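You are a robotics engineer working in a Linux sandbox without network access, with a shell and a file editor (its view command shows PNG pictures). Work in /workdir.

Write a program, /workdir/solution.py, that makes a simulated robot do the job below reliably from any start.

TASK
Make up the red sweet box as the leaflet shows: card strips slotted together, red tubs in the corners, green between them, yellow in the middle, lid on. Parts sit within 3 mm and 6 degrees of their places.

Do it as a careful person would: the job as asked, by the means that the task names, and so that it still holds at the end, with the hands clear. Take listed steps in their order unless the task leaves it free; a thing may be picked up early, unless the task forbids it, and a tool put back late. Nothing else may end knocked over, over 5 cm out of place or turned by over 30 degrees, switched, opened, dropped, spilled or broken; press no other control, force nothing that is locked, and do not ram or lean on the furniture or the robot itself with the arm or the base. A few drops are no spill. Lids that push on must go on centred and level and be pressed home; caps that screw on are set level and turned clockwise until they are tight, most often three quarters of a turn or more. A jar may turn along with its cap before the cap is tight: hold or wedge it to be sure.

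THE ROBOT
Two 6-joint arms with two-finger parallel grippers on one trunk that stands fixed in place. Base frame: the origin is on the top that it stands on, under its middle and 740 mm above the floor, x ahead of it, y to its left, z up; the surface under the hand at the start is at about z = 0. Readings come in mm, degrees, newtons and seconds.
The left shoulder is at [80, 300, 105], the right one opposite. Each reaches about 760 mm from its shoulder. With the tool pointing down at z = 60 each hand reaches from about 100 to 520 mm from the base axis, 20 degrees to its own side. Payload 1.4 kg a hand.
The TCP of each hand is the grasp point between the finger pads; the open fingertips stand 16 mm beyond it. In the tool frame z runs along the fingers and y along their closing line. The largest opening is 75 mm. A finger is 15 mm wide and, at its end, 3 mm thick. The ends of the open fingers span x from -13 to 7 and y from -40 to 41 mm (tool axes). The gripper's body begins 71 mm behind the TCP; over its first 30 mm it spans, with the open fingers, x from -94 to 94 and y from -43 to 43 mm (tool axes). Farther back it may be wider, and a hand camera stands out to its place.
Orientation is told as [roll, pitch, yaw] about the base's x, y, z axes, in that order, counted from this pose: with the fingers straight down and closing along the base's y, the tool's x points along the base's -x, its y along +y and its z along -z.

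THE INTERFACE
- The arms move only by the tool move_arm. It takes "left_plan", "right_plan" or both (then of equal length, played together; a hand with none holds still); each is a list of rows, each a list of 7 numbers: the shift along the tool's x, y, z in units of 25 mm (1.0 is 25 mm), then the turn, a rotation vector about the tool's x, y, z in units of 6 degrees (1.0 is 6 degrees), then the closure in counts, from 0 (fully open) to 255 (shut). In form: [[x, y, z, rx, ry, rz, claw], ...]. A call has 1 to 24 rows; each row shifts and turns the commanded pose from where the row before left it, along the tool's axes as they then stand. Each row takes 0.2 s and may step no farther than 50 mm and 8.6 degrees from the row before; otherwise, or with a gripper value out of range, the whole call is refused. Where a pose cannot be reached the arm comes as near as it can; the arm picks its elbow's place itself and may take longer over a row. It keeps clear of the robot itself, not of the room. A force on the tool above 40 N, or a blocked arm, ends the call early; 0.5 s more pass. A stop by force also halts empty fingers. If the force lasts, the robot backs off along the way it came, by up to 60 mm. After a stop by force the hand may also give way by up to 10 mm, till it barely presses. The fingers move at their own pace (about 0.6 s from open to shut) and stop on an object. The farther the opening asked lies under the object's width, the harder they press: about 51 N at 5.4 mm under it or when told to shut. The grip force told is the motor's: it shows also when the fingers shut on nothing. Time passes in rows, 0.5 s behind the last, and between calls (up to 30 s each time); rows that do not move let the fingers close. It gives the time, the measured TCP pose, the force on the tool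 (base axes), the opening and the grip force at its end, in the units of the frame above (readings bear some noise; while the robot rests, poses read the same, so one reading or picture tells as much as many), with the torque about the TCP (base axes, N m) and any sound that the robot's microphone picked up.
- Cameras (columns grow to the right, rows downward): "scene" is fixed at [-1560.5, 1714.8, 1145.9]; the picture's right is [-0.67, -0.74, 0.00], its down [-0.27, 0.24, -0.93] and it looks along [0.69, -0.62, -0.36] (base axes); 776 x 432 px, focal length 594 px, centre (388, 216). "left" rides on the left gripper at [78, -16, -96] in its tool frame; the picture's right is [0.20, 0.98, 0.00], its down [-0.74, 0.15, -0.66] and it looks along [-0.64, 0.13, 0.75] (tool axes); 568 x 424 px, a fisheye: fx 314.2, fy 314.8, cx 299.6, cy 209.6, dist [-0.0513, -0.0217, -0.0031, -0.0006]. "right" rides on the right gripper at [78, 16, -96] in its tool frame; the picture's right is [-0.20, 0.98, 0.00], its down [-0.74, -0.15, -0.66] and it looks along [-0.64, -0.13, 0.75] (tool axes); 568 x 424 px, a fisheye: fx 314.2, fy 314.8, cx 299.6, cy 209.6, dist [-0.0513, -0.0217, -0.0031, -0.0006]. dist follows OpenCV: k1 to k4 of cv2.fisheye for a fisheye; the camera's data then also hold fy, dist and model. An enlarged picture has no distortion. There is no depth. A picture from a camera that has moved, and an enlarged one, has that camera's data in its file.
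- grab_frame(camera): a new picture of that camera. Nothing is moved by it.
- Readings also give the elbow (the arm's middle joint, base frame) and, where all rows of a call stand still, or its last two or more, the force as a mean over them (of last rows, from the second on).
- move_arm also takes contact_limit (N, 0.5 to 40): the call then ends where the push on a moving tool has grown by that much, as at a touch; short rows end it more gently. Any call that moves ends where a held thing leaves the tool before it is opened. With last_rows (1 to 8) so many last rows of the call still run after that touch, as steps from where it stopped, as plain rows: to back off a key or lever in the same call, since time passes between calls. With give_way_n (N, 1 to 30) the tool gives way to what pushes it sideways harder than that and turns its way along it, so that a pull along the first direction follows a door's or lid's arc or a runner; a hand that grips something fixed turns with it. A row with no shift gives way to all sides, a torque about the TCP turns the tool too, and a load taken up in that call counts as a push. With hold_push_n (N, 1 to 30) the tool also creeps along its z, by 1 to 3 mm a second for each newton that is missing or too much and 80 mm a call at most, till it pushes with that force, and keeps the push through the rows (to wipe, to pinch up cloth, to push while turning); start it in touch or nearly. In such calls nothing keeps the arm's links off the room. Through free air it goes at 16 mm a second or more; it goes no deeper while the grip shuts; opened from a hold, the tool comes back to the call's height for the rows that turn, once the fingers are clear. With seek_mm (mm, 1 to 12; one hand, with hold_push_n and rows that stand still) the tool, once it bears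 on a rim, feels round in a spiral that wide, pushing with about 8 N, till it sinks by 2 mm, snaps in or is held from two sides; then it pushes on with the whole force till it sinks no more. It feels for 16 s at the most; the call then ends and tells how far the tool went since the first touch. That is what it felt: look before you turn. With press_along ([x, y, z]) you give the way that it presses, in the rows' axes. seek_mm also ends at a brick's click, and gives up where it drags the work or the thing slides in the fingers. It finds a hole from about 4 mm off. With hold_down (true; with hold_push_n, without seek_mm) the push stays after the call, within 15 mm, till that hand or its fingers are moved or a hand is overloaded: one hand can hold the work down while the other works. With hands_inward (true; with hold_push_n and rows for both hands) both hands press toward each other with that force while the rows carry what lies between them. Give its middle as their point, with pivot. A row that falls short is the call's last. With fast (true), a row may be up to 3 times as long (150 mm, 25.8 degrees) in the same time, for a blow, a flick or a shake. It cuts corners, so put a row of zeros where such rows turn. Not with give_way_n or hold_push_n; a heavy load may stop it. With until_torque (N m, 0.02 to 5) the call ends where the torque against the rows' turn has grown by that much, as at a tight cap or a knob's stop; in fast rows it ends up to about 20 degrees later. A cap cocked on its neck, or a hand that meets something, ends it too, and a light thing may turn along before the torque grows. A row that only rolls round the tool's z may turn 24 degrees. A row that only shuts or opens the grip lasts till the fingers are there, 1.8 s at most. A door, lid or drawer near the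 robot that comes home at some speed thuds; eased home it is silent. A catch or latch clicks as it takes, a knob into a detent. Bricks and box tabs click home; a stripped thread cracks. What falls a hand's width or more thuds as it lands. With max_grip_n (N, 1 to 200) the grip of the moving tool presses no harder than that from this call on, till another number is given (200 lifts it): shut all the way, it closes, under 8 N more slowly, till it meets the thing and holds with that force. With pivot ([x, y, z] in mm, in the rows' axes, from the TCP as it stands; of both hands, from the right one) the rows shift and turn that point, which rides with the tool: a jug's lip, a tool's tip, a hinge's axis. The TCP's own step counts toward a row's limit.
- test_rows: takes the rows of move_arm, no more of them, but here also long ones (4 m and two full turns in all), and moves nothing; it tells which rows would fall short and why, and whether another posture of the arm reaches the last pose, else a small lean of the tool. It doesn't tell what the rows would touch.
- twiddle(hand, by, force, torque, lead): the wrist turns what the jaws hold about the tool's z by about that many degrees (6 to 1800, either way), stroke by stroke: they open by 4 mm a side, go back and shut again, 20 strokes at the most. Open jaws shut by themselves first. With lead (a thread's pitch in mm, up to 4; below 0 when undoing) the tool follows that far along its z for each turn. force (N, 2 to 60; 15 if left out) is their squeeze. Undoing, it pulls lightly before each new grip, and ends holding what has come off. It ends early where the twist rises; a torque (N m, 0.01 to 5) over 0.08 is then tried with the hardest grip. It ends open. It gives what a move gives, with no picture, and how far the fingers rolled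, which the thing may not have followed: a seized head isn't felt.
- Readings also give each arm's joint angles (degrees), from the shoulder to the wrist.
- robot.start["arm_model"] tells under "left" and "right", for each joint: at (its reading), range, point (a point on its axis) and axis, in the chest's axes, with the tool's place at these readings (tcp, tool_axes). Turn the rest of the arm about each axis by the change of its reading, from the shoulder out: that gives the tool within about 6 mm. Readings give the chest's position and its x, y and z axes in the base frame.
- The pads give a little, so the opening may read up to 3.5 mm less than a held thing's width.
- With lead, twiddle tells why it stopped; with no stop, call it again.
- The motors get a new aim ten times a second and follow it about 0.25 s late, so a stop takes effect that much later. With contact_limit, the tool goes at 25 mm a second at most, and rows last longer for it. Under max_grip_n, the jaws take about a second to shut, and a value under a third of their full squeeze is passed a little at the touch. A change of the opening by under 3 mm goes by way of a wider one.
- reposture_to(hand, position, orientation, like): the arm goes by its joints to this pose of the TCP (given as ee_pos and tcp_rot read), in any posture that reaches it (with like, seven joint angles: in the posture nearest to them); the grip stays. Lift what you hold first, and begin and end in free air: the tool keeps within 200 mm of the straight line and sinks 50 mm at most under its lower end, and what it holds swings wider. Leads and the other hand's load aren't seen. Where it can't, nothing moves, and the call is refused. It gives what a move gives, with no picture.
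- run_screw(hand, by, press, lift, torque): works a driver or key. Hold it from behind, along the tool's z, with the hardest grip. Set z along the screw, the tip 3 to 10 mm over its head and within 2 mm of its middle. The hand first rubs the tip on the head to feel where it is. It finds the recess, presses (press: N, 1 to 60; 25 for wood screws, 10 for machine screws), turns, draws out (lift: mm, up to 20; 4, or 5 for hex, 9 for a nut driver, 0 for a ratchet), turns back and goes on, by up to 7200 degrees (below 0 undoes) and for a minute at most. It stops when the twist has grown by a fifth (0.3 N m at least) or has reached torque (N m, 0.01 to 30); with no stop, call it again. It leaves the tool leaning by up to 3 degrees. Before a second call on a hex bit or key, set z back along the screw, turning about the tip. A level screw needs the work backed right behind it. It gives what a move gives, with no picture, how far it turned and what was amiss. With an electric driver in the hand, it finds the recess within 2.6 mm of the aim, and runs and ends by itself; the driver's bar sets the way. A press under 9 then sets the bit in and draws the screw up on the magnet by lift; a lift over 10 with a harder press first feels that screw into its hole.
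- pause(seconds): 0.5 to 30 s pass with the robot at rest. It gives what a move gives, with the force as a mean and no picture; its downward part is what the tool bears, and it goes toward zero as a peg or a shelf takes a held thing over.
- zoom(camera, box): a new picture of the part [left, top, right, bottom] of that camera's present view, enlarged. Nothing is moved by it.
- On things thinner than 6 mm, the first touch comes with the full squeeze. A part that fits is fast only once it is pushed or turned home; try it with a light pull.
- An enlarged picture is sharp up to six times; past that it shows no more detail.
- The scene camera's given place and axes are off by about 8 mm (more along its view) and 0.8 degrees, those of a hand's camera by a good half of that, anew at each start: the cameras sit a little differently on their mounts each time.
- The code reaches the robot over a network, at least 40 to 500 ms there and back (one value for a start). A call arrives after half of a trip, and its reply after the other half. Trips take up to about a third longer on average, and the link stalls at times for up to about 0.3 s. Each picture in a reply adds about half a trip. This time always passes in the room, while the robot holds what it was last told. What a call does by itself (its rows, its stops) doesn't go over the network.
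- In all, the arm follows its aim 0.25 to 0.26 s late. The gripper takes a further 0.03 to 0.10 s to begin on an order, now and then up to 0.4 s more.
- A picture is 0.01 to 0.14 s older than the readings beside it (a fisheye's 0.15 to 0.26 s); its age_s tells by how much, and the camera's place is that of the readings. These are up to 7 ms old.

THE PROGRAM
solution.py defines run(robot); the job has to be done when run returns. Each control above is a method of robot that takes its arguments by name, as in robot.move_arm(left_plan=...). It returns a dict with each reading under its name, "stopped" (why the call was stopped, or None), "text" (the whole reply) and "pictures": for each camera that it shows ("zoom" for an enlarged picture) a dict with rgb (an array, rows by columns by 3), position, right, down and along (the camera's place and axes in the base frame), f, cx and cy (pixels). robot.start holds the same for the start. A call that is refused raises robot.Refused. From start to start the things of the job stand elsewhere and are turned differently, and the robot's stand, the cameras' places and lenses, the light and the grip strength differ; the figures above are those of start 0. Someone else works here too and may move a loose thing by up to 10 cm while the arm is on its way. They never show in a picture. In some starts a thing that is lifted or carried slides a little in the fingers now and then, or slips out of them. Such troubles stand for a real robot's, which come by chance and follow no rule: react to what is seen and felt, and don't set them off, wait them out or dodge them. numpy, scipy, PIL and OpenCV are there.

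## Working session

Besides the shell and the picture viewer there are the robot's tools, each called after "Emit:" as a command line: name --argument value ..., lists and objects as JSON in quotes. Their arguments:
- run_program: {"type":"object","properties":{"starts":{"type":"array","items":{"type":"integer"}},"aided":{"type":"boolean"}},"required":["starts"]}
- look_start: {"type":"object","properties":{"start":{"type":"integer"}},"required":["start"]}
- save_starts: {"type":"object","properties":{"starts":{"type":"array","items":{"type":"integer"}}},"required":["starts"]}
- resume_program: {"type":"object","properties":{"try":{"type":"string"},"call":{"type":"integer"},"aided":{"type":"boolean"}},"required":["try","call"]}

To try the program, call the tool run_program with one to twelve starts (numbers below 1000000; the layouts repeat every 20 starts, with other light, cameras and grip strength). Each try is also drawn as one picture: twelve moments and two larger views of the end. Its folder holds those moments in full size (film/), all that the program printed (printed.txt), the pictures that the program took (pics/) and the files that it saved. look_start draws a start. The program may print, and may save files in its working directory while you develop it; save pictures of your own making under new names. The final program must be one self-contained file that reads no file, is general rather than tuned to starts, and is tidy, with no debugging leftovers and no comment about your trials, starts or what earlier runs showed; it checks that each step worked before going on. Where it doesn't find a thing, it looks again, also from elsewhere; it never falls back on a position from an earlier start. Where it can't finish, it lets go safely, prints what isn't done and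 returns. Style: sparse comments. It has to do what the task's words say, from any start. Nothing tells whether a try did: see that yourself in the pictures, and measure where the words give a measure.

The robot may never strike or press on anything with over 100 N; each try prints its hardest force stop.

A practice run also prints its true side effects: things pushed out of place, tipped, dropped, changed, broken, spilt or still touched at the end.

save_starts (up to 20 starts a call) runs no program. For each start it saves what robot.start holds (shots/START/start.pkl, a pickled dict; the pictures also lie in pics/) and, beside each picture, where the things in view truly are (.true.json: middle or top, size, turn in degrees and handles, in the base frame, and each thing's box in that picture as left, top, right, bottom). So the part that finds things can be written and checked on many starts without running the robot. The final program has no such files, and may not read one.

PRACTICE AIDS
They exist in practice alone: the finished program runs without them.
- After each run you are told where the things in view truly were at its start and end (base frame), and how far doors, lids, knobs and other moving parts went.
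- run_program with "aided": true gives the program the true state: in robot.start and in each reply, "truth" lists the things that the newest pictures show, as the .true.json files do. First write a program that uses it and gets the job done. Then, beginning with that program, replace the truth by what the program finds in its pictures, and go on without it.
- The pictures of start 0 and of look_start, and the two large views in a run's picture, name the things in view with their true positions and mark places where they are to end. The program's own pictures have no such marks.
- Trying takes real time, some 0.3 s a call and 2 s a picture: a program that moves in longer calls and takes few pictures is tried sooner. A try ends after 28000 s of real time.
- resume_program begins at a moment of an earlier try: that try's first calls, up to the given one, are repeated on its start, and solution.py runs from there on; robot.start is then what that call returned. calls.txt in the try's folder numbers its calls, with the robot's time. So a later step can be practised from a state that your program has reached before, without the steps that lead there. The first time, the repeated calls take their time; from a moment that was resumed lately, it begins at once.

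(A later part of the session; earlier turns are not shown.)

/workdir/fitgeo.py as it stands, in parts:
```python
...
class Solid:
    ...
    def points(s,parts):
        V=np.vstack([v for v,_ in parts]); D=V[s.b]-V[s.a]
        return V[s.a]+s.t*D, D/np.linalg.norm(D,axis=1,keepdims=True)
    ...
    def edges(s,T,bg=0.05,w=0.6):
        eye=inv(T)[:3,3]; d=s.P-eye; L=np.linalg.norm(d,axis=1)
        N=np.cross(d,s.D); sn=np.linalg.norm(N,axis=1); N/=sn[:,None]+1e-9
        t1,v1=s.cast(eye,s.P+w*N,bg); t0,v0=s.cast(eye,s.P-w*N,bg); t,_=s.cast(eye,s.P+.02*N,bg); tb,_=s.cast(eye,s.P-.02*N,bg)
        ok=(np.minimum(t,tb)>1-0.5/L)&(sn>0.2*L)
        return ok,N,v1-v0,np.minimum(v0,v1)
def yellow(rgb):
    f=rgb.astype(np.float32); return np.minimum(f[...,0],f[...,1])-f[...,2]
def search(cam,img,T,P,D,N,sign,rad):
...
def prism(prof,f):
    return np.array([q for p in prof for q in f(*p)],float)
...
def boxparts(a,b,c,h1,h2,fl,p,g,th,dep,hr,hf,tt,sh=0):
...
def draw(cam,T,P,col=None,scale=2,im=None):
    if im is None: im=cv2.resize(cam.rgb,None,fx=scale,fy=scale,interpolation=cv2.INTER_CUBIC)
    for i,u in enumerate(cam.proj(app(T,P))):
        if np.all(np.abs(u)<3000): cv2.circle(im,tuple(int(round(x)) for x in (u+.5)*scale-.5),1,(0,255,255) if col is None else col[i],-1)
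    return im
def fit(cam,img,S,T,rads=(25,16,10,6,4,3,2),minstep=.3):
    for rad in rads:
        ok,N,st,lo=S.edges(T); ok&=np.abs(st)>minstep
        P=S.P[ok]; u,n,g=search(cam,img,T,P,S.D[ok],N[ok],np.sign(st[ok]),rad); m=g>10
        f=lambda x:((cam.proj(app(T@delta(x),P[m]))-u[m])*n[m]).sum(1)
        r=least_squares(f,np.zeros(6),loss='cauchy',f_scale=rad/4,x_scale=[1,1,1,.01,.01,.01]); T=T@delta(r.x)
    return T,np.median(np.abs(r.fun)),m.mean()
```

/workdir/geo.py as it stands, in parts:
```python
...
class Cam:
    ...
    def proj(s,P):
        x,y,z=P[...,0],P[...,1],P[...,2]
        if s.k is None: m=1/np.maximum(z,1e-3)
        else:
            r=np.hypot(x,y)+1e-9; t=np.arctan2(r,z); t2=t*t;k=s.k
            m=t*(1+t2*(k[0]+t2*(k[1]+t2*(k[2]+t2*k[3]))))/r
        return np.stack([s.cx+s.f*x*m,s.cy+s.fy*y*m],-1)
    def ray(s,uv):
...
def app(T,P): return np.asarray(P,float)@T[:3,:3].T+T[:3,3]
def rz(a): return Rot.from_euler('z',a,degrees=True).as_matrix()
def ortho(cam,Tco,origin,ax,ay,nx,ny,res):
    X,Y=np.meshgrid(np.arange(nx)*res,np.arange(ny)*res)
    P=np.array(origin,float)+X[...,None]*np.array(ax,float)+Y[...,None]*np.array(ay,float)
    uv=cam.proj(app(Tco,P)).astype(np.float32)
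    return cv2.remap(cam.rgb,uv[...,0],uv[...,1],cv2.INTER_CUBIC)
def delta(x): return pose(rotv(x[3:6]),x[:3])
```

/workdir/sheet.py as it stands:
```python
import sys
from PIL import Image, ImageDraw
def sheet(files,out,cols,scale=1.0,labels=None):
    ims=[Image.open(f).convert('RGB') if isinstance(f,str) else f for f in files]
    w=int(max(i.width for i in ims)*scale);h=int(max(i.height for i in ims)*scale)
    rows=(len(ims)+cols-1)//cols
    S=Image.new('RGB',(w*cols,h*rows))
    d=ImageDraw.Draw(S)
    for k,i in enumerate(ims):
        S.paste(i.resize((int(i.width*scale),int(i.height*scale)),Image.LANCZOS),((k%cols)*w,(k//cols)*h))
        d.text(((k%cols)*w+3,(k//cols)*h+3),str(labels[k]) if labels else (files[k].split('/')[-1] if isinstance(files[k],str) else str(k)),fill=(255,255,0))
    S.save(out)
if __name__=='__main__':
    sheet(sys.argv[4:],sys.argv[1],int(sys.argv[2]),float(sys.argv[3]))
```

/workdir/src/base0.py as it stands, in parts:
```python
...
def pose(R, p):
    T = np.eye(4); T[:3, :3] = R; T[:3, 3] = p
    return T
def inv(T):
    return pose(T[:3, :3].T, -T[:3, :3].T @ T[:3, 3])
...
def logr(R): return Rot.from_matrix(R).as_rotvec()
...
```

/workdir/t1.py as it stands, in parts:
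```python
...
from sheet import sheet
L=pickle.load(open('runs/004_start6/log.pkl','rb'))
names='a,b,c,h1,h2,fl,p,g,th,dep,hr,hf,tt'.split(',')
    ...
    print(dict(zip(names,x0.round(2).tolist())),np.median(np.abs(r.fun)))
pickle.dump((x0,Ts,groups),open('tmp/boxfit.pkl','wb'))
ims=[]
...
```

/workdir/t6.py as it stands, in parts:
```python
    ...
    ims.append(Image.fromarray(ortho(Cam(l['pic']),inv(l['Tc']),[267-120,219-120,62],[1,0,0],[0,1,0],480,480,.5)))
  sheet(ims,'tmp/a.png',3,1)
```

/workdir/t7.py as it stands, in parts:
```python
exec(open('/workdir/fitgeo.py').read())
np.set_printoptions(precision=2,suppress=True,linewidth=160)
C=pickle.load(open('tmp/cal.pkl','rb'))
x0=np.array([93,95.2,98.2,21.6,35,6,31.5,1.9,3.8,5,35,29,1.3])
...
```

```bash
cd /workdir && cat > t8.py <<'E'
exec(open('/workdir/fitgeo.py').read())
np.set_printoptions(precision=2,suppress=True,linewidth=160)
C=pickle.load(open('tmp/cal.pkl','rb'))
# fisheye vs zoom agreement
for s in (4,19):
  L=C[s]
  for i in [i for i,l in enumerate(L) if l['tag']=='boxw'][::3]:
    z=Cam(L[i]['pic']); c=Cam(L[i-1]['pic'])
    U=np.stack(np.meshgrid(np.arange(568.),np.arange(568.)),-1); uv=c.proj(z.ray(U)).astype(np.float32)
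    a=cv2.cvtColor(cv2.remap(c.rgb,uv[...,0],uv[...,1],cv2.INTER_CUBIC),cv2.COLOR_RGB2GRAY); b=cv2.GaussianBlur(cv2.cvtColor(z.rgb,cv2.COLOR_RGB2GRAY),(0,0),.8)
    valid=cv2.erode(((uv[...,1]>3)&(uv[...,1]<420)&(np.hypot(uv[...,0]-300,uv[...,1]-210)<270)).astype(np.uint8),np.ones((21,21)))
    p=cv2.goodFeaturesToTrack(b,200,.01,10,mask=valid); p2,ok,_=cv2.calcOpticalFlowPyrLK(b,a,p,None,winSize=(17,17),maxLevel=1)
    p=p[:,0];p2=p2[:,0]; d=c.proj(z.ray(p2))-c.proj(z.ray(p)); u=c.proj(z.ray(p))-[300,210]
    A=np.vstack([np.c_[np.ones(len(u)),0*u[:,0],u[:,0]/314],np.c_[0*u[:,0],np.ones(len(u)),u[:,1]/314]])
    r=least_squares(lambda x:A@x-d.T.ravel(),np.zeros(3),loss='cauchy',f_scale=.2)
    print(s,L[i]['cam'],z.f,z.cx,z.cy,'shift,df',r.x,np.median(np.abs(r.fun)).round(2))
x0=np.array([92.8,95.2,98.2,21.3,34.5,6,31.5,1.85,4.05,5,35,28.7,1])
S=Solid(boxparts(*x0),4.0)
def ridge(cam,img,T,P,N,rad):
    u=cam.proj(app(T,P)); n=cam.proj(app(T,P+.1*N))-u; n/=np.linalg.norm(n,axis=1,keepdims=True)
    s=np.arange(-rad-2.5,rad+2.51,.5); q=u[:,None]+s[None,:,None]*n[:,None]
    v=map_coordinates(img,[q[...,1],q[...,0]],order=1,cval=np.nan); g=np.nan_to_num(v[:,4:-4]-(v[:,:-8]+v[:,8:])/2); s=s[4:-4]
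    j=g[:,1:-1].argmax(1)+1;i=np.arange(len(P)); a,b,c=g[i,j-1],g[i,j],g[i,j+1]; o=s[j]+.25*(a-c)/np.minimum(a-2*b+c,-1e-6)
    return u+np.clip(o,-rad,rad)[:,None]*n,n,b
a=np.linspace(0,2*np.pi,60,endpoint=False); N=np.c_[np.cos(a),np.sin(a),0*a]
for s,W in ((4,pose(rz(-4),[347,2,0])),(19,pose(rz(-3),[218,-55,0]))):
    L=[l for l in C[s] if l['tag']=='tubs']
    tubs=np.array([t['centre'] for l in L[-1:] for t in l['truth'] if t['name'] in('red date tub','pistachio tub')])*[1,1,0]
    for l in L:
        c=Cam(l['pic']); T=inv(l['Tc'])@pose(np.eye(3),[0,0,59]); img=gaussian_filter(c.rgb[...,2].astype(float),.6); R=21.
        for rad in(8,6,4,3,2,2):
            Cc=np.repeat(tubs,60,0); NN=np.tile(N,(len(tubs),1)); u,n,g=ridge(c,img,T,Cc+R*NN,NN,rad); m=g>12
            r=least_squares(lambda x:((c.proj(app(T@delta(x),Cc+(R+x[6]*(rad<4))*NN))-u)*n).sum(1)[m],np.zeros(7),loss='cauchy',f_scale=rad/4,x_scale=[1,1,1,.01,.01,.01,1]); T=T@delta(r.x); R+=r.x[6]*(rad<4)
        E=l['Tc']@T; print(s,'ring',round(R,2),app(E,tubs.mean(0))-tubs.mean(0),np.degrees(logr(E[:3,:3])),np.median(np.abs(r.fun)).round(2),m.sum())
E
time python3 t8.py
```

```text
4 right 332.8 323.0 430.3 shift,df [-0.37 -0.29 -0.11] 0.23
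4 right 332.8 323.0 430.3 shift,df [-0.21 -0.09  0.21] 0.42
4 left 332.8 323.0 430.3 shift,df [-0.32 -0.35  0.02] 0.21
19 right 332.8 323.0 430.3 shift,df [-0.33 -0.2  -0.03] 0.22
19 right 332.8 323.0 430.3 shift,df [-0.39  0.24  1.05] 0.94
19 left 332.8 323.0 430.3 shift,df [-0.17  0.12  0.35] 0.66
4 ring 21.12 [ 0.44 -3.28 60.09] [ 0.8   0.59 -0.11] 0.09 309
4 ring 21.13 [ 1.48 -3.07 58.31] [0.61 0.01 0.1 ] 0.09 396
4 ring 21.14 [-0.06 -2.41 58.66] [0.9  0.86 0.11] 0.11 395
4 ring 21.13 [ 1.63 -2.97 57.62] [0.7  0.51 0.22] 0.09 338
4 ring 21.14 [ 1.32 -2.66 56.63] [0.47 0.67 0.22] 0.1 418
4 ring 21.13 [-0.08 -1.87 59.78] [ 1.2   0.5  -0.22] 0.09 390
19 ring 21.13 [ 1.9   1.77 61.29] [ 0.74 -0.23  0.01] 0.07 373
19 ring 21.14 [ 3.85  2.04 60.54] [0.54 0.32 0.72] 0.08 330
19 ring 21.13 [-0.44  2.44 61.75] [ 1.05  0.19 -0.1 ] 0.07 385
19 ring 21.14 [ 1.81  2.93 60.08] [0.8  0.41 0.42] 0.08 392
19 ring 21.12 [-0.19  2.63 60.69] [ 1.25  0.37 -0.11] 0.07 355
19 ring 21.12 [ 2.59  1.87 61.25] [0.58 0.26 0.23] 0.08 409
real	0m1.299s
user	0m1.314s
sys	0m0.164s
```

```bash
cd /workdir && cat > t9.py <<'E'
exec(open('/workdir/fitgeo.py').read())
from sheet import sheet
np.set_printoptions(precision=2,suppress=True,linewidth=160)
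L=pickle.load(open('runs/004_start6/log.pkl','rb'))
def strip(x,up):
    hl,th,sw,cw,ch,dep,ew,eh,tw,thh=x; out=[]
    def add(pts):
        for sx in(-1,1): out.append(np.array([(sx*a,y,z if up else 34-z) for a,z in pts for y in(-th,th)],float))
    add([(31.5+sw,0),(hl-ew,0),(hl,eh),(hl,34-thh),(hl-tw,34),(31.5+sw+cw,34),(31.5+sw,34-ch)])
    add([(31.5-sw,0),(31.5+sw,0),(31.5+sw,34-dep),(31.5-sw,34-dep)])
    out.append(np.array([(sx*a,y,z if up else 34-z) for sx in(-1,1) for a,z in[(31.5-sw,0),(31.5-sw,34-ch),(31.5-sw-cw,34)] for y in(-th,th)],float))
    return out
def rack(x):
    return [(v+[0,45-30*i+x[10+i],8],(1,.6)) for i in range(4) for v in strip(x[:10],i<2)]
x0=np.array([92,1.5,2,4,4,17,3,3,3,3,0,0,0,0.])
W=pose(rz(5),[286,-261,0]); xb,Tb,gb=pickle.load(open('tmp/boxfit.pkl','rb'))
groups=[[13,14,15,16],[17,18,19]]
cams={i:Cam(L[i]['pic']) for g in groups for i in g}; imgs={i:gaussian_filter(yellow(c.rgb),.6) for i,c in cams.items()}
E=inv(cams[13].T)@pose(rz(3),[297,-51,0])@inv(Tb[4])
S=Solid(rack(x0),2.0); Ts=[]
for g in groups:
    c=cams[g[0]]; T,e,fr=fit(c,imgs[g[0]],S,inv(c.T@E)@W,(8,6,4,3,2)); Ts.append(T); print(e,fr,(c.T@E@T)[:3,3])
ims=[]
for gi,i,org in ((0,14,[10,43.5,46]),(0,15,[55,43.5,46]),(1,18,[10,-46.5,46]),(1,19,[55,-46.5,46])):
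    im=ortho(cams[i],Ts[gi],org,[1,0,0],[0,0,-1],450,420,.1)
    for k in range(0,45,5): cv2.line(im,(k*10,0),(k*10,420),(0,255,255),1); cv2.putText(im,str(org[0]+k),(k*10+2,12),0,.4,(255,255,255))
    for z in (42,38,34,25,16,12,8): y=int((46-z)*10); cv2.line(im,(0,y),(450,y),(0,160,255),1); cv2.putText(im,str(z),(2,y-2),0,.4,(255,255,255))
    ims.append(Image.fromarray(im))
sheet(ims,'tmp/a.png',4,1)
E
python3 t9.py
```

```text
0.3172791312675013 0.6052227342549923 [ 285.19 -262.84    0.36]
0.2967013033292967 0.6934523809523809 [ 280.88 -260.73    0.62]
```

View /workdir/tmp/a.png

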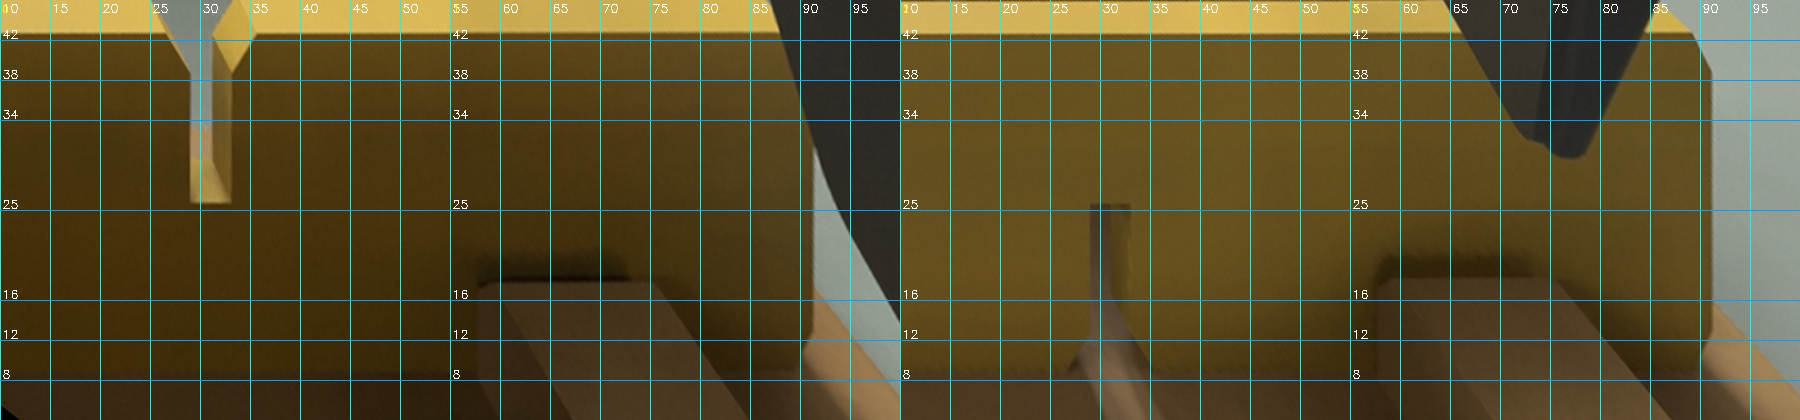

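```bash
cd /workdir
cat > t10.py <<'E'
exec(open('/workdir/fitgeo.py').read())
exec('def ridge'+open('/workdir/t8.py').read().split('def ridge')[1].split('a=np.linspace')[0])
from sheet import sheet
np.set_printoptions(precision=2,suppress=True,linewidth=160)
C=pickle.load(open('tmp/cal.pkl','rb'))
def lid(x):
    H,cw,w,t=x[:4]; parts=[]
    for k in range(4):
        R=rz(90*k); ring=lambda r,z:[(r,-r,z),(r,r,z)]
        parts.append((prism([(99,0),(104,0),(104,H-cw),(104-cw,H),(99,H)],ring)@R.T,(1,.7)))
        parts.append((prism([(w,H-t),(99,H-t),(99,H),(w,H)],ring)@R.T,(1,.3)))
    return parts
def line(r,H):
    t=np.linspace(-.95,.95,40); P=np.vstack([np.c_[0*t+r,t*r,0*t+H]@rz(90*k).T for k in range(4)]); N=np.repeat([rz(90*k)[:,0] for k in range(4)],40,0); return P,N
for s,W in ((4,pose(rz(-18),[378,-410,0])),(19,pose(rz(-22),[316,-495,0]))):
    L=[l for l in C[s] if l['tag'] in('lid','lidw') or (l['tag']=='finger' and l['cam']=='right' and l['read']['right_opening']<1)]
    cams=[Cam(l['pic']) for l in L]; Ts=[inv(l['Tc'])@W for l in L]
    rim=[gaussian_filter(c.rgb[...,0].astype(float)-c.rgb[...,1],.6) for c in cams]; gim=[gaussian_filter(c.rgb[...,1].astype(float)-c.rgb[...,2],.6) for c in cams]
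    xb=np.array([42,1.5,81,3,84.])
    for rad in(14,10,6,4,3,2,2):
        S=Solid(lid(xb),4.0); O=[]
        for c,ri,gi,T in zip(cams,rim,gim,Ts):
            ok,N,st,lo=S.edges(T,bg=0); k=np.flatnonzero(ok&(np.abs(st)>.6)); u,n,g=search(c,ri,T,S.P[k],S.D[k],N[k],np.sign(st[k]),rad); m=g>18
            P,NN=line(xb[4],xb[0]); u2,n2,g2=ridge(c,gi,T,P,NN,rad); m2=g2>12
            O.append((k[m],u[m],n[m],m2,u2[m2],n2[m2]))
        def f(x):
            P,_=S.points(lid(x)); P2,_=line(x[4],x[0])
            return np.concatenate([((c.proj(app(T@delta(x[5+6*i:11+6*i]),np.vstack([P[k],P2[m2]])))-np.vstack([u,u2]))*np.vstack([n,n2])).sum(1) for i,(c,T,(k,u,n,m2,u2,n2)) in enumerate(zip(cams,Ts,O))]+[(x[:5]-xb)*(5 if rad>8 else .3)*[1,5,1,5,1]])
        r=least_squares(f,np.r_[xb,np.zeros(6*len(L))],loss='cauchy',f_scale=rad/4,x_scale=np.r_[np.ones(5),[1,1,1,.01,.01,.01]*len(L)],max_nfev=10)
        xb=r.x[:5]; Ts=[T@delta(r.x[5+6*i:11+6*i]) for i,T in enumerate(Ts)]
    print(s,xb,np.median(np.abs(r.fun)).round(3))
    for T,l in zip(Ts,L): E=inv(W)@l['Tc']@T; print('   ',E[:3,3],np.degrees(logr(E[:3,:3])))
S=Solid(lid(xb),4.0); ims=[]
for i in (0,len(L)-1): ok,*_=S.edges(Ts[i]); ims.append(Image.fromarray(draw(cams[i],Ts[i],S.P[ok],scale=1.3)[:550]))
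sheet(ims,'tmp/a.png',2,1)
L6=pickle.load(open('runs/004_start6/log.pkl','rb'))
c=Cam(L6[20]['pic']); S=Solid(lid(xb),4.0); T,e,fr=fit(c,gaussian_filter(c.rgb[...,0].astype(float)-c.rgb[...,1],.6),S,inv(c.T)@pose(rz(-6),[425,-523,0]),minstep=.6); print(e,fr)
z=Cam(L6[21]['pic']); a=np.linspace(0,2*np.pi,60); im=z.rgb.copy()
for r,zz in ((13,72),(13,56),(17,xb[0]+1.5)): im=draw(z,T,np.c_[r*np.cos(a),r*np.sin(a),0*a+zz],scale=1,im=im)
ims.append(Image.fromarray(im)); sheet(ims,'tmp/a.png',3,.85)
E
python3 t10.py
```

```text
4 [29.23 -1.97 82.47  0.19 86.  ] 0.193
    [-30.58  13.22  33.27] [-0.98  8.18  0.  ]
    [6.01 8.68 6.16] [-0.5   0.62  0.46]
    [5.1  3.51 6.37] [-0.79  0.72  0.09]
    [6.36 4.61 5.16] [-1.13  0.56  0.09]
    [5.05 2.91 6.36] [-0.77  0.7   0.07]
    [5.62 5.82 6.22] [-1.13  0.57  0.47]
    [5.59 5.95 6.82] [-1.12  0.47  0.49]
    [8.16 2.03 4.72] [-0.96  0.3   0.36]
19 [16.69  0.44 80.72  0.29 84.2 ] 0.201
    [-0.3  -1.71 22.73] [-1.32  0.41  0.63]
    [-0.4  -0.2  25.37] [-0.88  0.25  1.09]
    [-1.56 -3.26 25.51] [-0.93  0.49  0.68]
    [-0.67 -2.56 24.94] [-1.25  0.39  0.75]
    [-1.02 -2.04 25.29] [-1.03  0.47  0.89]
    [-0.9 -0.7 25.3] [-1.09  0.36  1.04]
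    [-0.87 -0.66 25.68] [-0.89  0.29  1.1 ]
    [-0.11 -3.22 25.75] [-1.1   0.34  0.79]
0.1722649319641245 0.660377358490566
```

View /workdir/tmp/a.png

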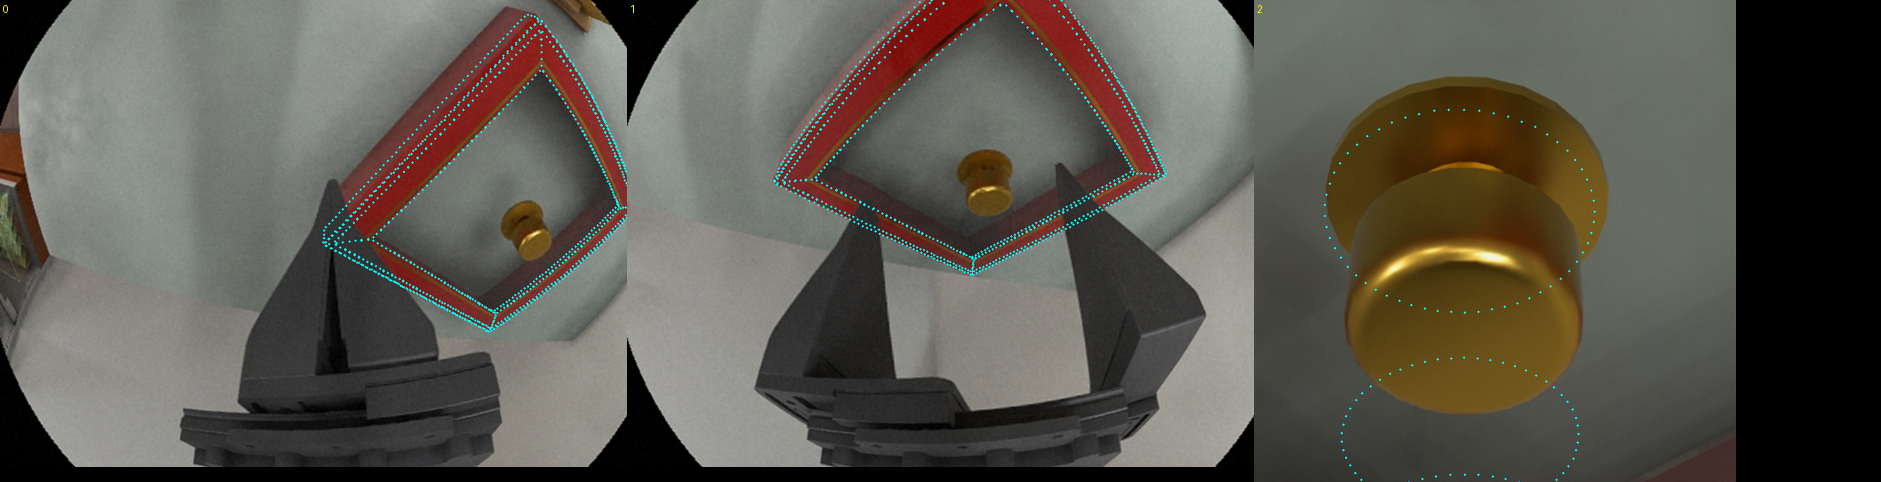

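```bash
cd /workdir && sed -i 's/xb=np.array(\[42,1.5,81,3,84.\])/xb=np.array([42,2,81.5,2,85.])/; s/\[(x\[:5\]-xb)\*(5 if rad>8 else .3)\*\[1,5,1,5,1\]\]/[(x[:5]-xb)*(5 if rad>8 else .3)*[3000,3000,1,3000,1]]/; s/(np.abs(st)>.6))/(np.abs(st)>.6)\&(S.P[:,2]>5))/; s/((13,72),(13,56),(17,xb\[0\]+1.5))/((13,70),(13,56),(17,xb[0]+1.5))/' t10.py && python3 t10.py
```

```text
4 [42.    2.   80.31  2.   83.72] 0.164
    [ 4.55  8.12 -6.49] [-0.54  1.06  0.49]
    [ 3.01  7.33 -2.46] [-0.09  0.26  0.5 ]
    [ 2.28  4.85 -1.38] [-1.1   0.44  0.02]
    [ 2.49  4.43 -2.13] [-1.12  0.28  0.05]
    [ 3.27  4.5  -1.86] [-1.11  0.34  0.07]
    [ 2.16  5.72 -1.2 ] [-0.98  0.31  0.47]
    [ 2.16  5.96 -0.92] [-1.01  0.2   0.46]
    [ 3.93  4.38 -2.34] [-0.94  0.18  0.33]
19 [42.    2.   80.26  2.   83.56] 0.186
    [-2.48 -2.22 -0.61] [-1.4   0.52  0.61]
    [-1.15 -0.81  1.14] [-0.64  0.17  1.11]
    [-2.34 -3.48  1.52] [-1.23  0.37  0.61]
    [-1.76 -3.26  1.3 ] [-1.19  0.29  0.71]
    [-1.43 -2.3   1.15] [-1.22  0.22  0.89]
    [-1.72 -1.24  1.48] [-1.18  0.25  1.02]
    [-1.7  -0.98  1.8 ] [-1.18  0.14  1.06]
    [-1.23 -3.37  1.84] [-1.26  0.28  0.65]
0.11735668761187651 0.5415730337078651
```

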